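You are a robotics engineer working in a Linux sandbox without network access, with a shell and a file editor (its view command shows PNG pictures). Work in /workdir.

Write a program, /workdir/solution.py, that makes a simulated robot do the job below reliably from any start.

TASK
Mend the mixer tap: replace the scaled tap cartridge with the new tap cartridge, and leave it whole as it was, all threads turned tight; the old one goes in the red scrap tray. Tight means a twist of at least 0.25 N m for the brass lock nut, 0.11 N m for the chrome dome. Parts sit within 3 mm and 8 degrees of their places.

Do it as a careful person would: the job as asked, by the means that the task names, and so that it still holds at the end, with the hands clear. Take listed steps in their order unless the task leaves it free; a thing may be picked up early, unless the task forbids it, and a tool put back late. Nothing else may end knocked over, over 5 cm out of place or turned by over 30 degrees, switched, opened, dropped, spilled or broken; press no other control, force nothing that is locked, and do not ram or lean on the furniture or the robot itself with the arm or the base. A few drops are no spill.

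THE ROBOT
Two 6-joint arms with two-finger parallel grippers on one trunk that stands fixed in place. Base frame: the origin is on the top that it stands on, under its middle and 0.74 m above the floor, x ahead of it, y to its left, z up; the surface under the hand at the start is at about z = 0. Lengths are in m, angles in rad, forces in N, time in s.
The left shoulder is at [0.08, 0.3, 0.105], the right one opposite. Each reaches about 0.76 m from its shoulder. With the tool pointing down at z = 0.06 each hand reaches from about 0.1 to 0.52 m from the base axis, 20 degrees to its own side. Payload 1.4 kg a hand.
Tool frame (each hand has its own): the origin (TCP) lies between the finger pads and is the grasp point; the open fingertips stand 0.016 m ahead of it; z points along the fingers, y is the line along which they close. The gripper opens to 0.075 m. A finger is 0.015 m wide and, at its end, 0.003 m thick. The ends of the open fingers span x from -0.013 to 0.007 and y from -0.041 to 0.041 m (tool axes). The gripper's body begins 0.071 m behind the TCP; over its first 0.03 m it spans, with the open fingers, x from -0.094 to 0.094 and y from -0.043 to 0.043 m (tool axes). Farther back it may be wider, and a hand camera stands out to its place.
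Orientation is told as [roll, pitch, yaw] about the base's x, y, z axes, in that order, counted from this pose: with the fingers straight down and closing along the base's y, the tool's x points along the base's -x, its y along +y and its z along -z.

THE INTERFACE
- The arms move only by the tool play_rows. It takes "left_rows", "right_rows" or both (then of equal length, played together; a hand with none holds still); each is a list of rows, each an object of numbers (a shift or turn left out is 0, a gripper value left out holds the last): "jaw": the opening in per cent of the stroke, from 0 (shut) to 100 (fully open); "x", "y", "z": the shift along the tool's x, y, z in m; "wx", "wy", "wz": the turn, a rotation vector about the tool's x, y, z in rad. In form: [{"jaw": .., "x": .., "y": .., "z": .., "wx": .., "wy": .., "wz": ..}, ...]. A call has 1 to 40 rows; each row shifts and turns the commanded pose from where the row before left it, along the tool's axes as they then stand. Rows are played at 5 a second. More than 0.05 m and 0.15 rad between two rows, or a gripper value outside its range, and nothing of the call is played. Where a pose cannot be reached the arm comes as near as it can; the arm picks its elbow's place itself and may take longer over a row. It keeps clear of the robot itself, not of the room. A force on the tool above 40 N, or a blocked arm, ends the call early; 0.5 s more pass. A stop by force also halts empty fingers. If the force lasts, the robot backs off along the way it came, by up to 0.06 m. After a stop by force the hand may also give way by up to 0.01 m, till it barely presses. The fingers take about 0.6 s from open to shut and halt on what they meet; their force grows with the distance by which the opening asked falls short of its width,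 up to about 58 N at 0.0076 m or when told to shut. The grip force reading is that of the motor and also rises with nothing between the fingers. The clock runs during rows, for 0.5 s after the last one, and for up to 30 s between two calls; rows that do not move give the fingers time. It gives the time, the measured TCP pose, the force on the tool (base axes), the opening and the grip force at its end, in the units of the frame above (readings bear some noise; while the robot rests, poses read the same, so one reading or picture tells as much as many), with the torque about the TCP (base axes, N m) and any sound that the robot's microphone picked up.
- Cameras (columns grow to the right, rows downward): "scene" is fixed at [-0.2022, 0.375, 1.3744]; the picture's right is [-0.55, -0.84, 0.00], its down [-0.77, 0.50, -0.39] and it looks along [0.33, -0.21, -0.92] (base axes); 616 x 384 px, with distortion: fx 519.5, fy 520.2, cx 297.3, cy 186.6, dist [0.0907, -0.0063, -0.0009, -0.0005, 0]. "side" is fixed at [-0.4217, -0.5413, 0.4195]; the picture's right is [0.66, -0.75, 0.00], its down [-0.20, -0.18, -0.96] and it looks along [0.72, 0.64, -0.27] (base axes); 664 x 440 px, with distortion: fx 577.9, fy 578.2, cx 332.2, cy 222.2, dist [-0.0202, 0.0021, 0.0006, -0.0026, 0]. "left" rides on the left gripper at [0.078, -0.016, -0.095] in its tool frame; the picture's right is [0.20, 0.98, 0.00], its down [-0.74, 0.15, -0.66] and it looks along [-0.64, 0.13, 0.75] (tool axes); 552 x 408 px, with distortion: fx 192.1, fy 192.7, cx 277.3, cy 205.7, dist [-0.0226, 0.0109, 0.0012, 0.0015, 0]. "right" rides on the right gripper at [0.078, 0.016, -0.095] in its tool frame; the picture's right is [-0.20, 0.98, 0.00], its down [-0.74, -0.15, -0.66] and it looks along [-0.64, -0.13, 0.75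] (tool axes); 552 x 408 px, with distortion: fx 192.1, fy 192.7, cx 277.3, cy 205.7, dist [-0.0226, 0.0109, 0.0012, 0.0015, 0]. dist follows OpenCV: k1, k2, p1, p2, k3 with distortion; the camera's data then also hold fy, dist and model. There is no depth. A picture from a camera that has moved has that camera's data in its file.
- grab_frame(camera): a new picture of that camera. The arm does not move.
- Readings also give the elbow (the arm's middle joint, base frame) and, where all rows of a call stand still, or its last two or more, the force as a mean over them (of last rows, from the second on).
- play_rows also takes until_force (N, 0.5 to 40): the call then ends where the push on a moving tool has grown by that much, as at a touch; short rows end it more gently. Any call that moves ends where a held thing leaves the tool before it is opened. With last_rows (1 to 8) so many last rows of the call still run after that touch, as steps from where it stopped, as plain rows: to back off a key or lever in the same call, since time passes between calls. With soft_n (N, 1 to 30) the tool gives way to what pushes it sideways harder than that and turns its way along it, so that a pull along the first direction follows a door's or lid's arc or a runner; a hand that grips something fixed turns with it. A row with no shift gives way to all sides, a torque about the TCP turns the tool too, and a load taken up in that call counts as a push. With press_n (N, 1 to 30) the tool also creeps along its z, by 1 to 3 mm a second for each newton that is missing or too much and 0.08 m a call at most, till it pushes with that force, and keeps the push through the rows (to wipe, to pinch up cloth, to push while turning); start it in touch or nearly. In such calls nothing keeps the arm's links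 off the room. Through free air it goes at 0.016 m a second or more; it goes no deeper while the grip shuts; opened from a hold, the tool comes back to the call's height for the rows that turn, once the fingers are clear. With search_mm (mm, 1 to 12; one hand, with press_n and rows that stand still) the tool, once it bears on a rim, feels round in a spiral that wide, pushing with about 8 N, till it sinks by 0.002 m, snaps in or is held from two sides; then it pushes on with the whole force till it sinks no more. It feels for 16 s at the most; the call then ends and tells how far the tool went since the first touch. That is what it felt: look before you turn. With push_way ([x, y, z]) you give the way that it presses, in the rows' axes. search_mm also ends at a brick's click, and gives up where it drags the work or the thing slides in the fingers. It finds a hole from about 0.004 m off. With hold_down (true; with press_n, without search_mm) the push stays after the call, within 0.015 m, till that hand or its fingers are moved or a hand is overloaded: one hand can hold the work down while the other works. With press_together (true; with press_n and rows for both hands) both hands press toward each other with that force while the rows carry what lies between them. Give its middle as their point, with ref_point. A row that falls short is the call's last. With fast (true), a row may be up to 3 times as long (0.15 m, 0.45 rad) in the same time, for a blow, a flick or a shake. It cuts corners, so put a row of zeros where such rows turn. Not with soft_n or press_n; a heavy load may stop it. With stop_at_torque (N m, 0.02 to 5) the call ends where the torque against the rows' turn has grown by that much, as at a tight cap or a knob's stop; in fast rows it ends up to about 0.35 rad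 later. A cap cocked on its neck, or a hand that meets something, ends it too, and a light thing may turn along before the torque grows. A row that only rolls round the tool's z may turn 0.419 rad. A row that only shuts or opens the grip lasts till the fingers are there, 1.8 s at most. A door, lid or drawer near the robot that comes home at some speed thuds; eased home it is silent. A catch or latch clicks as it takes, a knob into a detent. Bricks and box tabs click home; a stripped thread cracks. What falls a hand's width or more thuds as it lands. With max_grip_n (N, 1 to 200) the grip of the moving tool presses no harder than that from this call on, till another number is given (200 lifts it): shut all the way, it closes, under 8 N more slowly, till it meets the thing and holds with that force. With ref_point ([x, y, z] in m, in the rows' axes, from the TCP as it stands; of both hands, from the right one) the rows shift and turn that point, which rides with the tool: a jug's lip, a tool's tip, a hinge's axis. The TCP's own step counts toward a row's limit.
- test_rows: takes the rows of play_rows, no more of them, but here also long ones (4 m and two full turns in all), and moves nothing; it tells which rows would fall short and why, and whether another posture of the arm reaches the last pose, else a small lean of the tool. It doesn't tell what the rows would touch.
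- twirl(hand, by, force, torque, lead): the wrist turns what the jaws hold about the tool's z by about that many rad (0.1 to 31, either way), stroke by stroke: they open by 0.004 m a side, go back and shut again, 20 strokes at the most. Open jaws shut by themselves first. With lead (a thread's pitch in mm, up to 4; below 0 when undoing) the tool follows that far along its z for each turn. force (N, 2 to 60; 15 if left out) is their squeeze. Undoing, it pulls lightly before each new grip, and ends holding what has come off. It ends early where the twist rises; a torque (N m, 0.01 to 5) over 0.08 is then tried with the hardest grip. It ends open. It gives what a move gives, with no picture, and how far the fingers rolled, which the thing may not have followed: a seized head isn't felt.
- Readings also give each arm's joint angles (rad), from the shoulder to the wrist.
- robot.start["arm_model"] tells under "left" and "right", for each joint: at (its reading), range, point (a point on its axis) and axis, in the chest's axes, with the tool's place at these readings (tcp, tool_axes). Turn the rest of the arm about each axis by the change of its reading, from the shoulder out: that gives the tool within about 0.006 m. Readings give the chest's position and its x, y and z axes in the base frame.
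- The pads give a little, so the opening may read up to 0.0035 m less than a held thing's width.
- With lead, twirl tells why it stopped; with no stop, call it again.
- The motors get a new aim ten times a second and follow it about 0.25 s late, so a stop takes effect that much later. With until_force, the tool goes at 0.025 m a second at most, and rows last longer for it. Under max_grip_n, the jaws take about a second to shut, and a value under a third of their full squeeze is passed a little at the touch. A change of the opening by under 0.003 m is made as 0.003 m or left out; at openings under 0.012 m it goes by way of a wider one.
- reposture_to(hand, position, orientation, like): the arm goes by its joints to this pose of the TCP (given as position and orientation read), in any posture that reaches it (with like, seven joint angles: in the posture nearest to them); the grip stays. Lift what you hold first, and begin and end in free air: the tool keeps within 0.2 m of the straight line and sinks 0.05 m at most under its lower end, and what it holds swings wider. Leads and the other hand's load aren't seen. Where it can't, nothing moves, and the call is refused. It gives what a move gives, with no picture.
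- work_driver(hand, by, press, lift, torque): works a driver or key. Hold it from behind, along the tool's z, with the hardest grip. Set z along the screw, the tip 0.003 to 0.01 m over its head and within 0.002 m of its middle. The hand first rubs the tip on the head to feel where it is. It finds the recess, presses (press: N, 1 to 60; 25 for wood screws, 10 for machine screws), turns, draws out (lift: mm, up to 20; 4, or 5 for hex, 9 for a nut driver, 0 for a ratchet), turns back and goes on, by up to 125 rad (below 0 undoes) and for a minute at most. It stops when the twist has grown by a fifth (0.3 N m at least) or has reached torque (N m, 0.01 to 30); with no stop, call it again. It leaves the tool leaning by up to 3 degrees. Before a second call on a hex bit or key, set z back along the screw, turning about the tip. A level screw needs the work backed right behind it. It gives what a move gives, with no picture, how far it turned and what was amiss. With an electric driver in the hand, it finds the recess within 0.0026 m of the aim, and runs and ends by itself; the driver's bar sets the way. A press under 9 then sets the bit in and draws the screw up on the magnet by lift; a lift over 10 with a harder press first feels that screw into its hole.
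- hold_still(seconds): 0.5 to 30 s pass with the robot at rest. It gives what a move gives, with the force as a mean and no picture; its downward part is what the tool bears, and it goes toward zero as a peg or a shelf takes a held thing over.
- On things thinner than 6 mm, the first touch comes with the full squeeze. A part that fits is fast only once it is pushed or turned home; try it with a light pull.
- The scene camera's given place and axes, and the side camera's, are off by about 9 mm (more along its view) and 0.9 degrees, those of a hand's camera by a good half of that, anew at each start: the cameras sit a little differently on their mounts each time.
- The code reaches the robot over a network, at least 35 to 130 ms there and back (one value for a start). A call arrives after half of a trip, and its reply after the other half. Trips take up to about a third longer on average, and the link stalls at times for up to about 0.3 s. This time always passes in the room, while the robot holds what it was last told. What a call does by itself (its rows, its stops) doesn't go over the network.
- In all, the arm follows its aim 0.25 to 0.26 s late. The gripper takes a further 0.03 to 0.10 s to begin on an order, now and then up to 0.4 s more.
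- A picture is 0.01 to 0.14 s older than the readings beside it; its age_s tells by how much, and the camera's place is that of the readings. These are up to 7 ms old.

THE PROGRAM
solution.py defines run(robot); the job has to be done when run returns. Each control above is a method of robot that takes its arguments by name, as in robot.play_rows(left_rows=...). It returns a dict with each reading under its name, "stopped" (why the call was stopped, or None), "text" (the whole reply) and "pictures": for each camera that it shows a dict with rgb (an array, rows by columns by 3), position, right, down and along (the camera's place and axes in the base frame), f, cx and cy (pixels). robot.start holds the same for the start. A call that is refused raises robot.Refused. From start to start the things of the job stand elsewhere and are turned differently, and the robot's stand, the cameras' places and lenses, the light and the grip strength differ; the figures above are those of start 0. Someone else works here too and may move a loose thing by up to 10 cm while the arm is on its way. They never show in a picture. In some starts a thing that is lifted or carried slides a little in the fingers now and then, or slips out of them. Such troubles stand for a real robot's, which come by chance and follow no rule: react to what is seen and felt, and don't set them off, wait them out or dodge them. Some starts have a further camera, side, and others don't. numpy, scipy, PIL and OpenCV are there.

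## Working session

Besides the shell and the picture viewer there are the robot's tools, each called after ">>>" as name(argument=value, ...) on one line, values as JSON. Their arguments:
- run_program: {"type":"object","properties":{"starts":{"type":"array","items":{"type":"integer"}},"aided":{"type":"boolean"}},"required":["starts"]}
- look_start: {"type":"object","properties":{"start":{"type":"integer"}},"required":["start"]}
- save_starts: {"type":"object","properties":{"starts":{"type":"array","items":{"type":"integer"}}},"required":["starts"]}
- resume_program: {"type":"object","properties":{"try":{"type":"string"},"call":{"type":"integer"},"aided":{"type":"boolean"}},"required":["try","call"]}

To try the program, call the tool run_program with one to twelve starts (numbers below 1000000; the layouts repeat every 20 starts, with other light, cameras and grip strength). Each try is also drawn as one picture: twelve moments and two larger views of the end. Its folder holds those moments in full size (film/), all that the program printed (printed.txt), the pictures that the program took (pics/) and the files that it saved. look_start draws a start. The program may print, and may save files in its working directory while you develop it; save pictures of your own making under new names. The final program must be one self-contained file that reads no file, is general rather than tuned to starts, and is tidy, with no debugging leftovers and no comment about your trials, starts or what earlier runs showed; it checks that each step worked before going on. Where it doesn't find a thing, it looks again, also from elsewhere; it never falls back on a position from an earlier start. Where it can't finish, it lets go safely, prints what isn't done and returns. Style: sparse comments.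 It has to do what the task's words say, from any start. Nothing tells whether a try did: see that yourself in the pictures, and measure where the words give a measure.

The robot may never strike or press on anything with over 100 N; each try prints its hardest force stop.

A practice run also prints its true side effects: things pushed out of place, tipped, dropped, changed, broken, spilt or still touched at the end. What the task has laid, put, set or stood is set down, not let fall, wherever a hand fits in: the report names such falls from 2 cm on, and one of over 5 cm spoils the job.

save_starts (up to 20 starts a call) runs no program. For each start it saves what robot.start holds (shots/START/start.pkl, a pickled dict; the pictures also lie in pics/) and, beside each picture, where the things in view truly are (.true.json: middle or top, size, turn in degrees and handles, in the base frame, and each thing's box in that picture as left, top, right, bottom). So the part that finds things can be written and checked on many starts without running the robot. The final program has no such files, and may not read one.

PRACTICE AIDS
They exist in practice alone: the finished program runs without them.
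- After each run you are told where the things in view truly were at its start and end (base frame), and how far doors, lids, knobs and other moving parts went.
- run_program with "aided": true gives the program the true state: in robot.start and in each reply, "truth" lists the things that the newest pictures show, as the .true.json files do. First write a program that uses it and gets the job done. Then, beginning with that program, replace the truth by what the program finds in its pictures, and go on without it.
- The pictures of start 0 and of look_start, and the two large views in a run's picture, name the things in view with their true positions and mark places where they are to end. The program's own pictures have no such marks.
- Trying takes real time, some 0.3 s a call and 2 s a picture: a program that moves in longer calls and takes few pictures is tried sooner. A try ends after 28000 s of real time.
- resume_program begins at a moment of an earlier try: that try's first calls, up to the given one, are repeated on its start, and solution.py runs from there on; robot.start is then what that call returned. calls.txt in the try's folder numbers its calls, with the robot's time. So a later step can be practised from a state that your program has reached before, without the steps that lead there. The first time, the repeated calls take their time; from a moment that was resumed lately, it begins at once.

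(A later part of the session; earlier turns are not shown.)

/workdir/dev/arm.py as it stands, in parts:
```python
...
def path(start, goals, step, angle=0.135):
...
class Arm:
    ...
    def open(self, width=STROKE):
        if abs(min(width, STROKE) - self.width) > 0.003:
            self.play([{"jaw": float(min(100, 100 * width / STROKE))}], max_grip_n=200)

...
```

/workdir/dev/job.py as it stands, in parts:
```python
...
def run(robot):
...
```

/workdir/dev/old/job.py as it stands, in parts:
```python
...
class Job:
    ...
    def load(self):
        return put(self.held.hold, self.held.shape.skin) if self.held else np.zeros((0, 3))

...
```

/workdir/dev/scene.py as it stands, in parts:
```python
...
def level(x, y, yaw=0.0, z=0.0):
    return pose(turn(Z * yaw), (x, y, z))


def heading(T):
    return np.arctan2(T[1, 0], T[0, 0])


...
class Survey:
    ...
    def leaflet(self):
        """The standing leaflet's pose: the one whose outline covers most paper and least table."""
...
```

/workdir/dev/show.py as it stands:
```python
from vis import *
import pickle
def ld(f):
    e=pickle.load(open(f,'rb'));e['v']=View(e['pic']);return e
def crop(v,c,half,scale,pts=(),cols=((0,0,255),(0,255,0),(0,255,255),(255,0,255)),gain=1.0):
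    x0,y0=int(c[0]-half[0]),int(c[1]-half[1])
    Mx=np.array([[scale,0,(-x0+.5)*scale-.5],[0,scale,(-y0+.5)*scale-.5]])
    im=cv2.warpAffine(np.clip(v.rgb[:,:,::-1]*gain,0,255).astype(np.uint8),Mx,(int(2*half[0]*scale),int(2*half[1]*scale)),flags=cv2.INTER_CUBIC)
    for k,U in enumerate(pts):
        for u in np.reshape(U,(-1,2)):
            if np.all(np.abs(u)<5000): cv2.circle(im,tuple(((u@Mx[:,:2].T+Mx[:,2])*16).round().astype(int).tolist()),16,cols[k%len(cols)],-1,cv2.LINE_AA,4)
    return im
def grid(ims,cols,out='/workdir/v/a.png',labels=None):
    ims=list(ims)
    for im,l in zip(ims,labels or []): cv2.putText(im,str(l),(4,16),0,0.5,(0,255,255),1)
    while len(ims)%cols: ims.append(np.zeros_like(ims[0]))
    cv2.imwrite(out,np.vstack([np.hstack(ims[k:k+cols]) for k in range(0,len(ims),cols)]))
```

```bash
cd /workdir; cat > dev/ov <<'E'
#!/bin/bash
# overview of troubles in a batch
for d in /workdir/runs/$1_*; do r=$(basename $d); echo "--- $r $(grep '== END' $d/log.txt)"; /workdir/dev/lg $r 'SETBACK|CRASH|MOVED|REFUSED|thud|stopped in|-> hunt|pick .* False|give_up|crack' ${2:-130} | head -${3:-14}; done
E
chmod +x dev/ov; dev/ov 036
```

```text
--- 036_start100 544 == END t708.6 cpu42
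171 !!MOVED new tap [0.077 -0.149 0.032] [0.158 -0.204 0.032] -18 -16 0
203 -> hunt new p[-34.5 317.6 2] tilt[0 0]^ yaw-1.4 true[-33.3 316 0] tilt0 yaw85
249 !!TEXT heard: thud stopped in row 4: the held thing left the tool
250 !!SETBACK the new slipped out of the fingers
263 -> hunt new p[-88.4 -265.4 -1] tilt[0 0]^ yaw61.4 true[-87 -264.5 0] tilt0 yaw148
--- 036_start121 637 == END t912.5 cpu106
511 !!TEXT stopped in row 7: the held thing left the tool
512 !!SETBACK the lever slipped out of the fingers
525 -> hunt lever p[97.3 173.2 24] tilt[2.3 -0] yaw111.2 true[117.8 120.4 0] tilt180 yaw113
558 !!MOVED tap lever [0.24 0.039 0.014] [0.234 0.036 0.015] -172 -171 178
561 !!MOVED tap lever [0.234 0.036 0.015] [0.198 0.053 0.046] -171 40 101
569 !!MOVED tap lever [0.198 0.053 0.046] [0.24 0.069 0.017] 40 -152 90
578 -> hunt lever p[105.1 292.3 16.7] tilt[67.6 -22.4]> yaw-22.4 true[118.4 154.7 -11] tilt90 yaw133
583 -> pick lever False
596 -> hunt lever p[87.4 148.1 18.7] tilt[-42.5 47.5]> yaw132.5 true[118.4 154.7 -11] tilt90 yaw133
616 !!MOVED tap lever [0.241 0.069 0.033] [0.211 0.057 0.035] -148 146 37
626 !!MOVED tap lever [0.211 0.057 0.035] [0.208 0.073 0.017] 146 -142 90
635 -> hunt lever p[114.8 286.5 17.4] tilt[-17.5 -67.9]> yaw-37.8 true[89.7 154 -11] tilt90 yaw143
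635 == give_up t905.2 cpu106
--- 036_start129 622 == END t753.6 cpu28
172 !!MOVED new tap [0.148 -0.023 0.032] [0.095 -0.021 0.032] 97 102 0
184 -> hunt new p[67.3 125.3 -1] tilt[0 0]^ yaw-1.4 true[66.5 124.9 0] tilt0 yaw-179
318 !!SETBACK the new doesn't go on
--- 036_start136 781 == END t954.7 cpu30
--- 036_start138 465 == END t625.3 cpu15
--- 036_start147 563 == END t751.4 cpu17
--- 036_start152 532 == END t718.3 cpu35
137 !!TEXT heard: thud stopped in row 9: the held thing left the tool
138 !!SETBACK the scaled slipped out of the fingers
151 -> hunt scaled p[-50.1 105.5 18.8] tilt[-52.4 37.3]> yaw-0 true[-76.1 126.8 -1] tilt90 yaw-38
263 -> hunt lock nut p[209.2 -89 21.4] tilt[73.9 -2.2]> yaw83 unseen
267 -> pick lock nut False
279 -> hunt lock nut p[123.5 49.9 0] tilt[0 0]^ yaw-0 true[122.5 49 0] tilt0 yaw-74
--- 036_start156 729 == END t913.4 cpu26
--- 036_start84 574 == END t767.7 cpu41
226 !!TEXT stopped in row 6: the held thing left the tool
227 !!SETBACK the lock nut slipped out of the fingers
240 -> hunt lock nut p[126.8 -106.2 27.6] tilt[0 -0] yaw-174.3 true[128.2 -104.3 0] tilt180 yaw-97
275 -> hunt lock nut p[135.8 -71.7 23.6] tilt[-31 59]> yaw-149 true[129 -60.3 -1] tilt90 yaw120
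279 -> pick lock nut False
291 -> hunt lock nut p[134.7 -71.6 23.6] tilt[-30 60]> yaw-150 true[129 -60.3 -1] tilt90 yaw120
299 -> pick lock nut False
311 -> hunt lock nut p[134.8 -71.5 23.6] tilt[-30 60]> yaw-150 true[129 -60.3 -1] tilt90 yaw120
348 -> hunt lock nut p[119 -65.8 0] tilt[0 0]^ yaw7.2 true[117.9 -65.1 0] tilt0 yaw111
--- 036_start89 466 == END t627.2 cpu20
208 !!MOVED brass lock nut [0.347 0.052 0.012] [0.363 -0.044 0.012] -73 -73 0
217 -> hunt lock nut p[-193.9 199.5 0] tilt[0 0]^ yaw-1.4 true[-193.7 198.6 0] tilt0 yaw6
--- 036_start96 489 == END t673.1 cpu76
23 !!TEXT stopped in row 4: the held thing left the tool
24 !!SETBACK the lever slipped out of the fingers
59 -> hunt lever p[-25.7 -37 27.4] tilt[2.5 -71.5]> yaw-153.1 true[80.2 84 -19] tilt19 yaw115
288 !!MOVED tap lever [0.151 -0.053 0.02] [0.147 -0.047 0.012] 172 174 17
348 !!TEXT stopped in row 8: the held thing left the tool
349 !!SETBACK the new slipped out of the fingers
362 -> hunt new p[-93.7 250.3 1] tilt[0 0]^ yaw73.1 true[-96 249 0] tilt0 yaw161
471 -> hunt lock nut p[107.6 94.3 5.6] tilt[13.3 -11.8]^ yaw-3.6 true[115.5 89.3 -8] tilt49 yaw-34
475 -> pick lock nut False
487 -> hunt lock nut p[109.6 181.3 31.5] tilt[30.1 -56]> yaw-138.6 true[115.5 89.3 -8] tilt49 yaw-34
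487 == give_up t667.6 cpu76
--- 036_start99 728 == END t890.6 cpu48
178 !!TEXT stopped in row 4: the held thing left the tool
179 !!SETBACK the new slipped out of the fingers
192 -> hunt new p[-88.7 165.4 1] tilt[0 0]^ yaw42.6 true[-88.9 165 0] tilt0 yaw-48
218 -> pick new False
231 -> hunt new p[-88.6 165.4 1] tilt[0 0]^ yaw44.6 true[-87.9 164.8 0] tilt0 yaw-48
253 !!TEXT heard: thud stopped in row 4: the held thing left the tool
254 !!SETBACK the new slipped out of the fingers
267 -> hunt new p[52.4 -249.5 0] tilt[0 0]^ yaw0.8 true[52.1 -248 0] tilt0 yaw178
405 !!SETBACK the new doesn't go on
500 !!MOVED brass lock nut [0.292 -0.102 0.012] [0.271 -0.1 0.02] 143 143 4
709 !!MOVED tap lever [0.215 -0.037 0.014] [0.206 -0.032 0.019] 132 129 1
```

```bash
cd /workdir && head -5 runs/035_start96/calls.txt | cut -c1-250; ls runs/035_start96/pics | wc -l; ls runs/035_start96; grep -n -i -E 'stop|thud' runs/035_start96/calls.txt | head; grep -n -i -E 'stop|thud' runs/035_start99/calls.txt | head -3
```

```text
1 2.0 s test_rows
2 10.3 s play_rows
3 10.4 s grab_frame
4 10.9 s test_rows
5 14.2 s play_rows
190
calls.txt
film
film.png
pics
printed.txt
solution.py
```

```bash
cd /workdir && dev/lg 036_start129 '==|->|!' 170 | awk '$1>=184 && $1<=375'; echo; dev/lg 036_start99 '==|->|!' 170 | awk '$1>=267 && $1<=345'
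```

```text
184 -> study new True 0.68 p[67.3 125.3 -1] tilt[0 0]^ yaw-1.4 true[66.5 124.9 0] tilt0 yaw-179
184 -> hunt new p[67.3 125.3 -1] tilt[0 0]^ yaw-1.4 true[66.5 124.9 0] tilt0 yaw-179
187 -> sight new True 0.61 p[68.1 125.3 -0.5] tilt[0 0]^ yaw2.4 true[66.5 124.9 0] tilt0 yaw-179
187 -> find_rib new True [0.1469 0.5733] p[68.1 125.3 -0.5] tilt[0 0]^ yaw-87.6 true[66.5 124.9 0] tilt0 yaw-179
190 -> approach new 0.008 [180 0] 0.03
191 -> sight new True 0.73 p[67.3 124.8 -0.9] tilt[0 0]^ yaw-87.3 true[66.5 124.9 0] tilt0 yaw-179
194 -> sight new True 0.64 p[66.9 125.2 -2.2] tilt[0 0]^ yaw-86.3 true[66.5 124.9 0] tilt0 yaw-179
196 -> sight new True 0.66 p[67 125.3 -2] tilt[0 0]^ yaw-86.2 true[66.5 124.9 0] tilt0 yaw-179
198 -> pick new True
199 -> check_hold new True 0.47 hold p[-1 0 65.3] tilt[0.6 0] yaw180 at p[67.2 126.6 15.6] tilt[0 -0.6]^ yaw-86.3 true[66.7 126 17] tilt0 yaw-176
199 == offer t310.3 cpu18
202 -> check_hold new True 0.48 hold p[-1.1 0 65.3] tilt[0.8 0] yaw180 at p[2.9 0.1 95.6] tilt[0.3 -0.2]^ yaw-0.2 true[3.9 0.7 97] tilt0 yaw-90
211 -> sink new 0.0765
213 -> check_hold new True 0.49 hold p[-0.5 0 63.5] tilt[1.2 0] yaw180 at p[0.2 1.7 84.2] tilt[0.4 -0.1]^ yaw0.1 true[0 1.5 84] tilt1 yaw-90
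223 -> sink new 0.0782
242 -> sink new 0.0776
244 -> check_hold new True 0.51 hold p[-0.6 0 63.6] tilt[1.2 0] yaw180 at p[-0.1 -1.4 83.5] tilt[0.1 -0.1]^ yaw-0.3 true[0.4 -1.6 83] tilt1 yaw-90
251 -> sink new 0.0783
253 -> check_hold new True 0.5 hold p[-0.3 0 62.9] tilt[1.3 0] yaw180 at p[-1.4 0.7 84.7] tilt[0.3 0]^ yaw0.2 true[-2.2 0.9 84] tilt1 yaw-90
261 -> sink new 0.0783
283 -> sink new 0.079
285 -> check_hold new True 0.49 hold p[-0.5 0 62.8] tilt[1.4 0] yaw180 at p[-0.5 1.1 83.3] tilt[0.2 -0.2]^ yaw-3.4 true[-0.9 1.7 82] tilt1 yaw-93
292 -> sink new 0.0788
294 -> check_hold new True 0.5 hold p[-0.6 0 63.5] tilt[1.3 0] yaw180 at p[-0.4 0.2 83.7] tilt[-0.1 -0.3]^ yaw0 true[-0.2 0.5 83] tilt1 yaw-90
301 -> sink new 0.0773
306 -> sink new 0.0796
308 -> check_hold new True 0.49 hold p[-1.1 0 63.8] tilt[1.7 0] yaw180 at p[3.2 -0.2 83] tilt[0.4 0]^ yaw0.1 true[3.7 -0.2 83] tilt1 yaw-90
316 -> sink new 0.0768
318 !!SETBACK the new doesn't go on
318 == park t397.8 cpu20
321 -> check_hold new True 0.43 hold p[-1 0 64.8] tilt[1 0] yaw180 at p[110.5 -64.5 14.3] tilt[0.1 0.8]^ yaw-29.6 true[110.5 -62.8 15] tilt1 yaw-119
324 -> sink new -0.0007
327 == press_in new t408.7 cpu21
327 == fetch new t408.7 cpu21
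331 -> sight new True 0.67 p[112.6 -65.3 -1.4] tilt[0 0]^ yaw-29.7 true[112.1 -65.2 0] tilt0 yaw-120
334 -> sight new True 0.64 p[113.4 -66.3 -1.5] tilt[0 0]^ yaw-26.4 true[112.1 -65.2 0] tilt0 yaw-120
334 -> find_rib new True [0.0483 1.2067] p[113.4 -66.3 -1.5] tilt[0 0]^ yaw-116.4 true[112.1 -65.2 0] tilt0 yaw-120
337 -> approach new 0.008 [90 0] 0.03
338 -> sight new True 0.62 p[113.7 -66.2 -2.1] tilt[0 0]^ yaw-116.4 true[112.1 -65.2 0] tilt0 yaw-120
341 -> sight new True 0.72 p[114 -66.2 -1.9] tilt[0 0]^ yaw-117.5 true[112.1 -65.2 0] tilt0 yaw-120
343 -> pick new True
344 -> check_hold new True 0.46 hold p[-1.2 0 65.3] tilt[-0.2 0] yaw90 at p[114.3 -65.2 16.5] tilt[0.3 -0.3]^ yaw-117.2 true[113.2 -64.3 19] tilt0 yaw-117
344 == offer t425.6 cpu21
347 -> check_hold new True 0.48 hold p[-1.3 0 65.1] tilt[0.8 0] yaw90 at p[2.1 -2 98.3] tilt[0.1 -1.7]^ yaw-0.2 true[2.8 -3.9 100] tilt1 yaw0
358 -> sink new 0.0633
367 -> seated new True [0.6031 -0.001] true[-0.5 -0.2 56] tilt0 yaw0
367 == attempt t450.7 cpu22
367 == screw_on lock nut t450.7 cpu22
367 == fetch lock nut t450.7 cpu22
371 -> sight lock nut True 0.91 p[-62.8 196.8 -0.2] tilt[0 0]^ yaw-130 true[-62.8 195.6 0] tilt0 yaw127
373 -> approach lock nut 0.048 [345 0] 0.0356
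374 -> sight lock nut True 0.89 p[-62.9 195.6 -1] tilt[0 0]^ yaw-130 true[-62.8 195.6 0] tilt0 yaw127

267 -> study new True 0.63 p[52.4 -249.5 0] tilt[0 0]^ yaw0.8 true[52.1 -248 0] tilt0 yaw178
267 -> hunt new p[52.4 -249.5 0] tilt[0 0]^ yaw0.8 true[52.1 -248 0] tilt0 yaw178
267 == press_in new t402.4 cpu36
267 == fetch new t402.4 cpu36
270 -> sight new True 0.61 p[51.3 -249.3 1] tilt[0 0]^ yaw12.7 true[52.1 -248 0] tilt0 yaw178
273 -> sight new True 0.59 p[50.5 -250 1.4] tilt[0 0]^ yaw8.5 true[52.1 -248 0] tilt0 yaw178
276 -> sight new True 0.58 p[46.8 -250.9 -0.4] tilt[0 0]^ yaw-6.6 true[52.1 -248 0] tilt0 yaw178
276 -> find_rib new True [1.1554 0.8334] p[46.8 -250.9 -0.4] tilt[0 0]^ yaw-6.6 true[52.1 -248 0] tilt0 yaw178
279 -> approach new 0.008 [270 0] 0.03
280 -> sight new True 0.65 p[46.8 -251.5 -1.8] tilt[0 0]^ yaw-6 true[52.1 -248 0] tilt0 yaw178
282 -> sight new True 0.65 p[47.1 -251.9 -2.1] tilt[0 0]^ yaw-6.8 true[52.1 -248 0] tilt0 yaw178
285 -> sight new True 0.66 p[47.4 -251.6 -2.8] tilt[0 0]^ yaw-7.4 true[52.1 -248 0] tilt0 yaw178
287 -> pick new True
288 -> check_hold new True 0.44 hold p[-1.2 0 67] tilt[1.8 0] yaw-90 at p[48.4 -251.9 15.7] tilt[-0 2.1]^ yaw-6.9 true[52 -248.1 18] tilt1 yaw174
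288 == offer t421.3 cpu37
291 -> check_hold new True 0.45 hold p[-0.9 0 66.5] tilt[1.7 0] yaw-90 at p[3.7 0.5 96.6] tilt[-3.5 -1.5]^ yaw-0.1 true[1.7 1 95] tilt4 yaw-179
297 -> sink new 0.0778
299 -> check_hold new True 0.47 hold p[-1 0 66.3] tilt[2 0] yaw-90 at p[-0.1 -0.1 83.7] tilt[-0.1 0.4]^ yaw-0.1 true[-0.2 1.4 84] tilt0 yaw-180
306 -> sink new 0.0778
325 -> sink new 0.0769
327 -> check_hold new True 0.47 hold p[-0.9 0 65.3] tilt[2.3 0] yaw-90 at p[-0.1 0.2 83.1] tilt[-0 0.8]^ yaw0.5 true[-0.2 1.4 82] tilt0 yaw-179
337 -> sink new 0.0776
339 -> check_hold new True 0.46 hold p[-0.4 0 64.4] tilt[2.3 0] yaw-90 at p[0.8 0.1 84.8] tilt[-0.2 -0.4]^ yaw0.2 true[1.5 0 83] tilt1 yaw-179
```

```bash
cd /workdir && grep -h -e '-> find_rib' runs/03[3-6]*/log.txt | sed 's/.*cartridge //; s/ p\[.*//' | tr '\n' ' '; cat > dev/pv.py <<'E'
"""pv.py RUN n1 n2 ... : montage of saved looks (with believed poses drawn if -o)"""
import sys;sys.path.insert(0,'/workdir/dev')
from job import *
import pickle,glob
from PIL import Image
a=sys.argv[1:];ims=[];sc=0.8
for x in a:
    if '_' in x: run=x;continue
    if x[0]=='x': sc=float(x[1:]);continue
    s=pickle.load(open(f'/workdir/runs/{run}/my_{int(x):04d}.pkl','rb'));im=cv2.resize(np.uint8(s['pic']['rgb']),None,fx=sc,fy=sc,interpolation=cv2.INTER_AREA if sc<1 else cv2.INTER_CUBIC)
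    cv2.putText(im,f"{run[9:]}:{x}",(3,14),0,.5,(255,255,0),1);ims.append(im)
n=max(1,int(1400//ims[0].shape[1]));n=min(n,len(ims));ims+=[ims[0]*0]*(-len(ims)%n)
Image.fromarray(np.vstack([np.hstack(ims[i:i+n]) for i in range(0,len(ims),n)])).save('/tmp/o.png')
E
dev/lg 036_start121 '==|->|!|LOOK' 170 | awk '$1>=505' | sed 's/shift.*//'
```

```text
True [1.0754, 0.0675] True [0.1794, 1.5188] True [0.7666, 0.2234] True [0.1591, 0.9663] True [1.2033, 0.1093] True [0.1088, 1.0638] True [0.1015, 0.9618] True [0.9207, 0.2617] True [0.2138, 0.8898] True [1.3941, 0.1114] True [1.1503, 0.1366] True [0.18, 1.092] True [0.1851, 1.5929] True [0.2036, 0.8313] True [0.9604, 0.2072] True [1.0681, 0.0947] True [1.0613, 0.2716] True [1.0083, 0.2445] True [1.1229, 0.1885] True [0.1469, 0.5733] True [0.0483, 1.2067] True [0.1447, 1.2382] True [0.5552, 0.1554] True [0.2848, 0.9023] True [0.9298, 0.1932] True [0.1326, 0.9249] True [0.7055, 0.1777] True [0.2154, 0.7109] True [0.1963, 1.0728] True [0.9645, 0.185] True [0.9879, 0.2656] True [0.7984, 0.1455] True [0.091, 0.9877] True [1.1214, 0.0917] True [0.9712, 0.1912] True [0.0227, 0.9605] True [0.2029, 0.6841] True [0.2498, 0.7472] True [1.1554, 0.8334] True [0.354, 0.8714] 506 fetch/pick LOOK 48 p[82 125.7 20.5] tilt[-0.3 0.2] yaw49.7 
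506 -> sight lever True 0.76 p[83.7 128.5 2] tilt[0 0]^ yaw33.3 true[82.6 127.9 0] tilt0 yaw33
508 -> pick lever True
509 fetch/check_hold LOOK 46 p[82.2 127.1 34.1] tilt[-0.4 -0.2] yaw49.7 
509 -> check_hold lever True 0.53 hold p[-3.6 -0 18.5] tilt[0.3 0] yaw15.5 at p[84.4 129.8 15.6] tilt[0.2 -0]^ yaw34.1 true[83.6 128.7 13] tilt0 yaw34
509 == offer t669.8 cpu17
511 !!TEXT stopped in row 7: the held thing left the tool
512 !!SETBACK the lever slipped out of the fingers
512 == hunt lever t673.9 cpu17
516 hunt/lookouts LOOK 83 p[66.3 99.5 105.6] tilt[-0.2 0.3] yaw45.1 
519 hunt/study LOOK 132 p[79.6 157.6 105.1] tilt[-0.2 -0.1] yaw-15.3 
522 hunt/study LOOK 0 p[110.7 143.7 106.9] tilt[0.5 0.1] yaw59.4 
525 hunt/study LOOK 89 p[120.5 196.1 103.8] tilt[-0 -0.1] yaw179.9 
525 -> study lever True 0.64 p[97.3 173.2 24] tilt[2.3 -0] yaw111.2 true[117.8 120.4 0] tilt180 yaw113
525 -> hunt lever p[97.3 173.2 24] tilt[2.3 -0] yaw111.2 true[117.8 120.4 0] tilt180 yaw113
525 == press_in lever t705.8 cpu37
525 == fetch lever t705.8 cpu37
528 fetch/locate LOOK 86 p[119.1 194.6 102.2] tilt[-0.2 -0.4] yaw-179.9 
528 -> sight lever True 0.66 p[94 172.6 20.5] tilt[2.3 0] yaw111.3 true[117.8 120.4 0] tilt180 yaw113
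531 -> approach lever 0.042 [210 -38] 0.0407
532 fetch/pick LOOK 53 p[100.7 168.8 57.1] tilt[-27.9 23.2] yaw141.4 
532 -> sight lever True 0.5 p[97.6 173.8 26.1] tilt[2.3 0] yaw112.1 true[117.8 120.4 0] tilt180 yaw113
538 fetch/pick LOOK 0 p[100.2 170.3 18.2] tilt[-29.4 22.1] yaw142.1 
538 -> sight lever True 0.57 p[94.8 173.7 25.2] tilt[2.3 0.1] yaw112.8 true[117.8 120.4 0] tilt180 yaw113
544 fetch/pick LOOK 32 p[99.9 170.7 17.6] tilt[-29.4 22] yaw142.5 
544 -> sight lever True 0.56 p[94 174.2 24.7] tilt[2.3 0.1] yaw112.8 true[117.8 120.4 0] tilt180 yaw113
550 fetch/pick LOOK 35 p[99.2 170.6 17] tilt[-29.1 22] yaw142.5 
550 -> sight lever True 0.55 p[93.5 174 24.3] tilt[2.3 0.1] yaw112.8 true[117.8 120.4 0] tilt180 yaw113
557 -> pick lever True
558 !!MOVED tap lever [0.24 0.039 0.014] [0.234 0.036 0.015] -172 -171 178
558 fetch/check_hold LOOK 42 p[97.7 166.3 20.7] tilt[-28.7 20.3] yaw144 
558 -> check_hold lever False 0.47 hold p[-10.4 0 -2.4] tilt[36.7 -0]^ yaw25.3 at p[92.1 170.4 28.8] tilt[0.2 -0.3] yaw113.4 true[113.3 116.1 0] tilt178 yaw114
558 == park t734.3 cpu38
561 !!MOVED tap lever [0.234 0.036 0.015] [0.198 0.053 0.046] -171 40 101
561 set_down/check_hold LOOK 78 p[61.9 131.4 25.6] tilt[-36.1 17.3] yaw-29.4 
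561 -> check_hold lever False 0.4 hold p[-11 0 -2.4] tilt[35.5 -0]^ yaw26.4 at p[70.3 126.4 20.1] tilt[-58.5 28]> yaw-37.5 true[39.2 165.6 -9] tilt101 yaw-35
562 -> sink lever -0.0053
565 == hunt lever t748.6 cpu38
569 !!MOVED tap lever [0.198 0.053 0.046] [0.24 0.069 0.017] 40 -152 90
569 hunt/lookouts LOOK 148 p[47.4 109.4 105.9] tilt[0.2 0.1] yaw-0.2 
572 hunt/study LOOK 0 p[122.6 248.1 99] tilt[2.4 12.7] yaw75.2 
575 hunt/study LOOK 92 p[123.2 303.8 104.1] tilt[2.1 11.1] yaw-164.6 
578 hunt/study LOOK 69 p[85.7 246.9 104.6] tilt[0.2 4.5] yaw0.6 
578 -> study lever True 0.46 p[105.1 292.3 16.7] tilt[67.6 -22.4]> yaw-22.4 true[118.4 154.7 -11] tilt90 yaw133
578 -> hunt lever p[105.1 292.3 16.7] tilt[67.6 -22.4]> yaw-22.4 true[118.4 154.7 -11] tilt90 yaw133
581 -> approach lever 0.027 [0 -38] 0.0419
582 fetch/pick LOOK 0 p[118.2 288.3 71.8] tilt[14.4 36] yaw67 
582 -> sight lever False 0.25 p[105.1 292.3 16.7] tilt[67.6 -22.4]> yaw-22.4 true[118.4 154.7 -11] tilt90 yaw133
583 -> pick lever False
583 == hunt lever t798.1 cpu60
587 hunt/lookouts LOOK 92 p[125.6 295.9 98] tilt[1.2 8.5] yaw-164.8 
590 hunt/study LOOK 94 p[99.2 178.5 108.8] tilt[-0.4 1.3] yaw180 
593 hunt/study LOOK 70 p[73.4 125.8 108.1] tilt[1.1 0.8] yaw30.5 
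596 hunt/study LOOK 69 p[106.3 141.1 103.2] tilt[-0.3 -0.5] yaw103.9 
596 -> study lever True 0.5 p[87.4 148.1 18.7] tilt[-42.5 47.5]> yaw132.5 true[118.4 154.7 -11] tilt90 yaw133
596 -> hunt lever p[87.4 148.1 18.7] tilt[-42.5 47.5]> yaw132.5 true[118.4 154.7 -11] tilt90 yaw133
599 -> approach lever 0.027 [0 0] 0.0387
600 fetch/pick LOOK 47 p[78 156.8 67.2] tilt[0.1 -0.1] yaw43.3 
600 -> sight lever True 0.65 p[90.4 147.8 18.1] tilt[-42.6 47.4]> yaw132.6 true[118.4 154.7 -11] tilt90 yaw133
606 fetch/pick LOOK 37 p[81.5 158.1 32.1] tilt[0 0.4] yaw42.4 
606 -> sight lever True 0.6 p[90.1 148.6 20.1] tilt[-43 47]> yaw133 true[118.4 154.7 -11] tilt90 yaw133
610 fetch/pick LOOK 38 p[80.4 158.2 31.9] tilt[-0.1 -0] yaw42.8 
610 -> sight lever True 0.58 p[90.6 148.9 19.6] tilt[-42.9 47.1]> yaw132.9 true[118.4 154.7 -11] tilt90 yaw133
612 -> pick lever True
613 fetch/check_hold LOOK 43 p[80.2 158.2 47.5] tilt[0.3 -0.7] yaw42.9 
613 -> check_hold lever False 0.17 hold p[-1.7 -13.5 11.8] tilt[-0 90]> yaw-90 at p[90.6 149.3 35.9] tilt[-42.9 47.1]> yaw137.1 true[120.7 156.4 5] tilt90 yaw137
613 == park t853.7 cpu83
616 !!MOVED tap lever [0.241 0.069 0.033] [0.211 0.057 0.035] -148 146 37
616 set_down/check_hold LOOK 60 p[69.4 128.2 43.2] tilt[-43.5 22.8] yaw60.4 
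616 -> check_hold lever False 0.13 hold p[-1.7 -13.5 11.8] tilt[-0 90]> yaw-90 at p[69.3 130.1 25.3] tilt[-32.2 17.6]^ yaw71.8 true[64.7 129.5 7] tilt37 yaw71
619 -> sink lever -0.0026
622 == hunt lever t865.4 cpu83
626 !!MOVED tap lever [0.211 0.057 0.035] [0.208 0.073 0.017] 146 -142 90
626 hunt/lookouts LOOK 73 p[75.7 100.2 106] tilt[-0.5 0.1] yaw59.6 
629 hunt/study LOOK 0 p[99 223.6 102.3] tilt[0.9 5] yaw30.4 
632 hunt/study LOOK 0 p[136.8 264.7 105.2] tilt[2.4 10.3] yaw149.2 
635 hunt/study LOOK 89 p[109.3 280.4 110.9] tilt[0.5 7.6] yaw-31.1 
635 -> study lever True 0.47 p[114.8 286.5 17.4] tilt[-17.5 -67.9]> yaw-37.8 true[89.7 154 -11] tilt90 yaw143
635 -> hunt lever p[114.8 286.5 17.4] tilt[-17.5 -67.9]> yaw-37.8 true[89.7 154 -11] tilt90 yaw143
635 == give_up t905.2 cpu106
637 == END t912.5 cpu106
== FINAL lever true[89.7 154 -11] tilt90 yaw143
== FINAL dome true[0 0 68] tilt0 yaw-98
== FINAL lock nut unseen
== FINAL scaled true[98.1 329.7 4] tilt0 yaw-120
== FINAL new true[-0.5 0.3 56] tilt0 yaw0
```

```bash
cd /workdir && for r in 036_start96 036_start152 036_start84 036_start99 036_start100; do echo $r; dev/lg $r '-> study' 150; done; dev/lg 036_start121 . 190 | awk '$1>=532 && $1<=541';  python dev/pv.py 036_start121 x0.62 516 538 569 575 590 616 036_start96 59 471 487 036_start152 263 036_start84 275 278
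```

```text
036_start96
31 -> study lever False 0.34 p[0.9 -6.9 98.6] tilt[-6.2 -16.6]^ yaw4.6 true[80.2 84 -19] tilt19 yaw115
40 -> study lever False 0.36 p[-74.3 20.1 16] tilt[-0 -0] yaw100.1 true[80.2 84 -19] tilt19 yaw115
50 -> study lever False 0.35 p[20.7 -57.5 29.3] tilt[-2.4 -86.4]> yaw-83.3 true[80.2 84 -19] tilt19 yaw115
59 -> study lever True 0.46 p[-25.7 -37 27.4] tilt[2.5 -71.5]> yaw-153.1 true[80.2 84 -19] tilt19 yaw115
362 -> study new True 0.7 p[-93.7 250.3 1] tilt[0 0]^ yaw73.1 true[-96 249 0] tilt0 yaw161
471 -> study lock nut True 0.48 p[107.6 94.3 5.6] tilt[13.3 -11.8]^ yaw-3.6 true[115.5 89.3 -8] tilt49 yaw-34
487 -> study lock nut True 0.47 p[109.6 181.3 31.5] tilt[30.1 -56]> yaw-138.6 true[115.5 89.3 -8] tilt49 yaw-34
036_start152
151 -> study scaled True 0.62 p[-50.1 105.5 18.8] tilt[-52.4 37.3]> yaw-0 true[-76.1 126.8 -1] tilt90 yaw-38
263 -> study lock nut True 0.45 p[209.2 -89 21.4] tilt[73.9 -2.2]> yaw83 unseen
279 -> study lock nut True 0.8 p[123.5 49.9 0] tilt[0 0]^ yaw-0 true[122.5 49 0] tilt0 yaw-74
036_start84
240 -> study lock nut True 0.77 p[126.8 -106.2 27.6] tilt[0 -0] yaw-174.3 true[128.2 -104.3 0] tilt180 yaw-97
275 -> study lock nut True 0.74 p[135.8 -71.7 23.6] tilt[-31 59]> yaw-149 true[129 -60.3 -1] tilt90 yaw120
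291 -> study lock nut True 0.74 p[134.7 -71.6 23.6] tilt[-30 60]> yaw-150 true[129 -60.3 -1] tilt90 yaw120
311 -> study lock nut True 0.74 p[134.8 -71.5 23.6] tilt[-30 60]> yaw-150 true[129 -60.3 -1] tilt90 yaw120
348 -> study lock nut True 0.87 p[119 -65.8 0] tilt[0 0]^ yaw7.2 true[117.9 -65.1 0] tilt0 yaw111
036_start99
192 -> study new True 0.57 p[-88.7 165.4 1] tilt[0 0]^ yaw42.6 true[-88.9 165 0] tilt0 yaw-48
231 -> study new True 0.6 p[-88.6 165.4 1] tilt[0 0]^ yaw44.6 true[-87.9 164.8 0] tilt0 yaw-48
267 -> study new True 0.63 p[52.4 -249.5 0] tilt[0 0]^ yaw0.8 true[52.1 -248 0] tilt0 yaw178
036_start100
203 -> study new True 0.63 p[-34.5 317.6 2] tilt[0 0]^ yaw-1.4 true[-33.3 316 0] tilt0 yaw85
263 -> study new True 0.69 p[-88.4 -265.4 -1] tilt[0 0]^ yaw61.4 true[-87 -264.5 0] tilt0 yaw148
532 fetch/pick LOOK 53 p[100.7 168.8 57.1] tilt[-27.9 23.2] yaw141.4 shift [2.2 0.3 3.8]
532 -> sight lever True 0.5 p[97.6 173.8 26.1] tilt[2.3 0] yaw112.1 true[117.8 120.4 0] tilt180 yaw113
533 settle/settle t715.7 p[101.4 170.5 19.2] tilt[-29.1 22.3] yaw142 off [0.9 -0 -3] F [-1.6 -1.9 2.3] Mz -0.06 w 0.0676 g 0
534 settle/settle t716.5 p[101.3 170.5 19.3] tilt[-29.4 22.3] yaw142.1 off [1 -0 -3.1] F [-0.6 -0.4 4.7] Mz 0.02 w 0.0676 g 0.1
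535 settle/settle t717.3 p[101 170.5 19] tilt[-29.5 22.2] yaw142.2 off [1.4 -0 -2.8] F [0.4 -1.4 6.6] Mz -0.07 w 0.0676 g 0
536 settle/settle t718.1 p[100.1 170.7 18.9] tilt[-29.5 22.2] yaw142.3 off [2.2 -0.2 -2.7] F [-0.5 -2 7.5] Mz -0.1 w 0.0676 g 0.1
537 settle/settle t719 p[100.6 170.6 18.8] tilt[-29.4 22.2] yaw142.2 off [1.8 -0.1 -2.6] F [-1.1 -1.9 8] Mz -0.04 w 0.0676 g 0.1
538 fetch/pick LOOK 0 p[100.2 170.3 18.2] tilt[-29.4 22.1] yaw142.1 shift [-0.4 -0.3 -0.6]
538 -> sight lever True 0.57 p[94.8 173.7 25.2] tilt[2.3 0.1] yaw112.8 true[117.8 120.4 0] tilt180 yaw113
539 settle/settle t719.9 p[99.3 170.4 17.9] tilt[-29.6 21.9] yaw142.7 off [0.3 0 -2.6] F [-0.9 -3.6 7.3] Mz -0.1 w 0.0676 g 0
540 settle/settle t720.7 p[99.3 170.4 17.9] tilt[-29.5 22] yaw142.6 off [0.2 0 -2.6] F [-0.6 -3.7 7.2] Mz -0.05 w 0.0676 g 0.1
541 settle/settle t721.5 p[99.6 170.3 17.6] tilt[-29.4 21.9] yaw142.7 off [0 0.1 -2.3] F [-0.9 -3.9 8.4] Mz -0.09 w 0.0674 g 0.1
```

View /tmp/o.png

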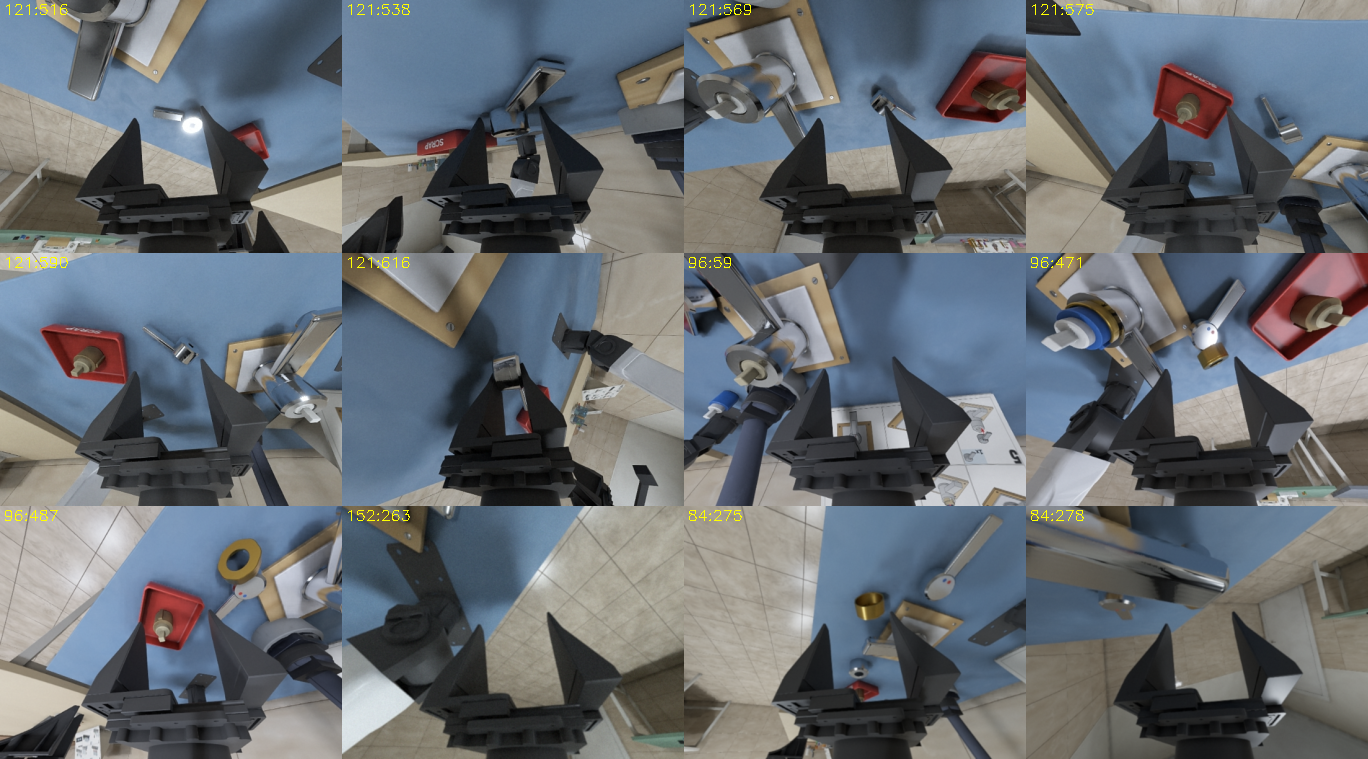

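```bash
cd /workdir && cat > dev/pp.py <<'E'
"""pp.py RUN from to step: montage of a run's own pictures"""
import sys,glob,cv2,numpy as np
fs=sorted(glob.glob(f'/workdir/runs/{sys.argv[1]}/pics/*.png'))[4:];print(len(fs))
a,b,c=map(int,sys.argv[2:5]);ims=[]
for i in range(len(fs))[a:b or None:c]:
    im=cv2.resize(cv2.imread(fs[i]),(276,204),interpolation=cv2.INTER_AREA);cv2.putText(im,str(i),(3,14),0,.5,(0,255,255),1);ims.append(im)
ims+=[ims[0]*0]*(-len(ims)%5)
cv2.imwrite('/tmp/o.png',np.vstack([np.hstack(ims[i:i+5]) for i in range(0,len(ims),5)]))
E
python dev/pp.py 035_start89 -80 0 4
```

```text
154
```

View /tmp/o.png

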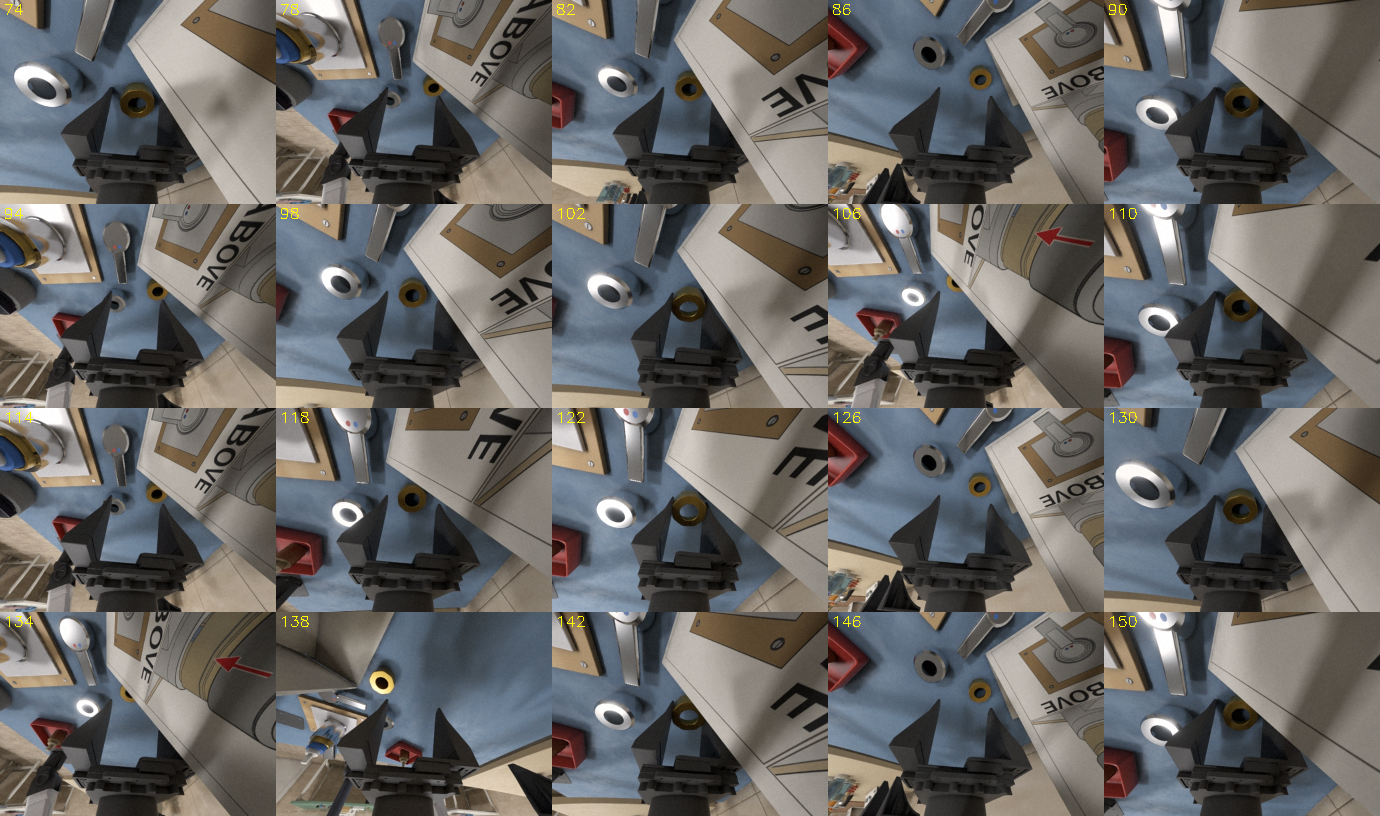

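```bash
cd /workdir && tail -16 dev/ts.py; python dev/ts.py | sed 's/.*leaf//' | awk '{printf "%d:%s | ", NR-1, $0}' | sed 's/ \[0\.[0-9]*\] [0-9.]*//g; s/, / /g'; cat > /tmp/a.py <<'E'
import sys;sys.path.insert(0,'/workdir/dev')
from job import *
import pickle,glob,dbg
print()
for d in sorted(glob.glob('/workdir/runs/03[346]_*')):
    f=sorted(glob.glob(d+'/job_*.pk'))[-1]
    s,j=pickle.load(open(f,'rb'));t=s['all'].get('leaflet')
    if t and j.leaflet.pose is not None:
        T=inv(s['B'])@level(*t['centre'][:2],np.radians(t['yaw']-90));D=inv(T)@j.leaflet.pose
        print(d[-8:],(D[:2,3]*1000).round(),np.degrees(heading(D)).round(),t['size'], end=' ')
    else: print(d[-8:],t is not None,j.leaflet.pose is not None, end=' ')
    print('tap',((j.to_scene-s['B'])[:2,3]*1000).round(),np.degrees(heading(inv(s['B'])@j.to_scene)).round(1))
E
python /tmp/a.py
```

```text
bm=scene.best_match;sc=[]
def b2(*a): r=bm(*a);sc.append(round(float(r[0]),2));return r
scene.best_match=b2
ims=[]
for i in (map(int,sys.argv[1:]) if sys.argv[1:] else range(80)):
    st=pickle.load(open(f'/workdir/shots/{i}/start.pkl','rb'));v=View(st['pictures']['scene']);t0=time.time();sc.clear()
    s=Survey(v,solids(st));tr={}
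    for k in range(i%20,80,20): tr.update(truth(k))
    B,T,C,L=s.tap(),find_tray(v,s.hidden,lambda P:s.top[cell_of(P)]),s.cartridge(),s.leaflet();off=B[:2,3]-tr['chrome dome']['centre'][:2]
    def e(T,n,dy,mod):
        if T is None or n not in tr: return None if T is None else '?'
        return [*((T[:2,3]-off-tr[n]['centre'][:2])*1000).round().astype(int).tolist(),round((np.degrees(heading(T))-tr[n]['yaw']-dy+mod/2)%mod-mod/2)]
    print(i,(off*1000).round(),e(B,'chrome dome',-90,360)[2],'tray',e(T,'red scrap tray',0,180),'cart',e(C,'new tap cartridge',0,1e-3),'leaf',e(L,'leaflet',-90,360),round(np.degrees(wrap(heading(L)-heading(B)))),sc,round(time.time()-t0,1))
    if sys.argv[1:]:
        ims.append(crop(v,(308,192),(308,192),1,[v.pixels(put(L,block(np.linspace(-.097,.097,2),np.linspace(-.21,.21,30),[0]))),v.pixels(put(L,block([-0.057],np.linspace(-.21,.21,30),[0.265]))),v.pixels(put(B,board_outline().P))] if L is not None else []));ims[-1][s.hidden>0]//=2
if ims: grid(ims,3)
0: [4 2 0] -11 | 1: ? -15 | 2: ? 7 | 3: ? 11 | 4: ? 0 | 5: ? 10 | 6: ? -1 | 7: ? -20 | 8: ? 1 | 9: [4 -2 0] -15 | 10: [5 1 -2] 7 | 11: ? 8 | 12: ? -7 | 13: ? 7 | 14: ? -13 | 15: ? 2 | 16: ? -3 | 17: [7 0 0] 13 | 18: [3 -2 -1] -9 | 19: ? -5 | 20: [-1 7 1] -11 | 21: ? -14 | 22: ? 7 | 23: ? 11 | 24: ? 0 | 25: ? 8 | 26: ? 0 | 27: ? -21 | 28: ? 1 | 29: [4 3 -2] -16 | 30: [2 5 0] 8 | 31: ? 8 | 32: ? -7 | 33: ? 7 | 34: ? -15 | 35: ? 0 | 36: ? -4 | 37: [1 8 1] 15 | 38: [-5 -3 0] -9 | 39: ? -4 | 40: [6 4 1] -11 | 41: ? -14 | 42: ? 7 | 43: ? 12 | 44: ? -1 | 45: ? 9 | 46: ? -1 | 47: ? -21 | 48: ? 1 | 49: [5 0 -1] -15 | 50: [0 5 1] 8 | 51: ? 7 | 52: ? -6 | 53: ? 8 | 54: ? -13 | 55: ? 2 | 56: ? -5 | 57: [1 3 1] 15 | 58: [3 -2 0] -9 | 59: ? -4 | 60: [6 -3 -2] -12 | 61: ? -15 | 62: ? 6 | 63: ? 12 | 64: ? -1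 | 65: ? 11 | 66: ? 0 | 67: ? -23 | 68: ? 2 | 69: [4 5 0] -15 | 70: [1 4 1] 8 | 71: ? 8 | 72: ? -6 | 73: ? 8 | 74: ? -14 | 75: ? 2 | 76: ? -4 | 77: [3 2 0] 14 | 78: [-3 4 0] -9 | 79: ? -3 | 
_start11 [-7. -4.] -0.0 [0.42, 0.193, 0.265] tap [21.  2.] 0.5
_start16 [-8. -7.] 1.0 [0.42, 0.193, 0.265] tap [-7.  9.] -0.9
_start14 [-7.  3.] -0.0 [0.42, 0.193, 0.265] tap [-9. -2.] -0.4
4_start2 [-5. -3.] 0.0 [0.42, 0.193, 0.265] tap [16. -0.] 0.4
_start20 [ 1. -3.] 0.0 [0.42, 0.193, 0.265] tap [-22.  -4.] 0.7
_start25 [-7. -2.] -2.0 [0.42, 0.193, 0.265] tap [-6. -2.] 0.6
_start26 [-3. -5.] 1.0 [0.42, 0.193, 0.265] tap [17. -5.] -0.2
_start27 [-6.  1.] -1.0 [0.42, 0.193, 0.265] tap [  3. -11.] -0.7
4_start3 [-10.   1.] -1.0 [0.42, 0.193, 0.265] tap [  9. -15.] 0.7
_start30 [-3. -3.] -0.0 [0.42, 0.193, 0.265] tap [ 1. 18.] 0.6
_start32 [-6. -2.] 0.0 [0.42, 0.193, 0.265] tap [-15.  14.] -0.3
_start35 [-5.  7.] -1.0 [0.42, 0.193, 0.265] tap [20. -2.] 0.9
_start37 [-3. -5.] 1.0 [0.42, 0.193, 0.265] tap [ 3. -8.] 0.3
4_start8 [-5. -6.] 1.0 [0.42, 0.193, 0.265] tap [-3. -3.] -0.3
start100 [-5. -3.] -1.0 [0.42, 0.193, 0.265] tap [-3.  6.] 0.1
start121 [ 2. -5.] -1.0 [0.42, 0.193, 0.265] tap [-9. 28.] -0.4
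start129 [-5. -0.] -1.0 [0.42, 0.193, 0.265] tap [ 2. -8.] 0.4
start136 [ -8. -11.] -0.0 [0.42, 0.193, 0.265] tap [14.  8.] -0.7
start138 [1. 3.] 1.0 [0.42, 0.193, 0.265] tap [ 8. 18.] 0.6
start147 [ 1. -0.] -1.0 [0.42, 0.193, 0.265] tap [-5.  7.] 0.3
start152 [-6. -2.] 1.0 [0.42, 0.193, 0.265] tap [-6. 23.] -0.2
start156 [-5. -8.] -0.0 [0.42, 0.193, 0.265] tap [28. 16.] -0.2
_start84 [-11. -10.] 0.0 [0.42, 0.193, 0.265] tap [-18. -19.] 0.1
_start89 [-4. -2.] -1.0 [0.42, 0.193, 0.265] tap [18. 26.] 1.3
_start96 [-7. -4.] 0.0 [0.42, 0.193, 0.265] tap [-0. -6.] -0.7
_start99 [-5. -1.] -0.0 [0.42, 0.193, 0.265] tap [-5. 27.] 0.0
```

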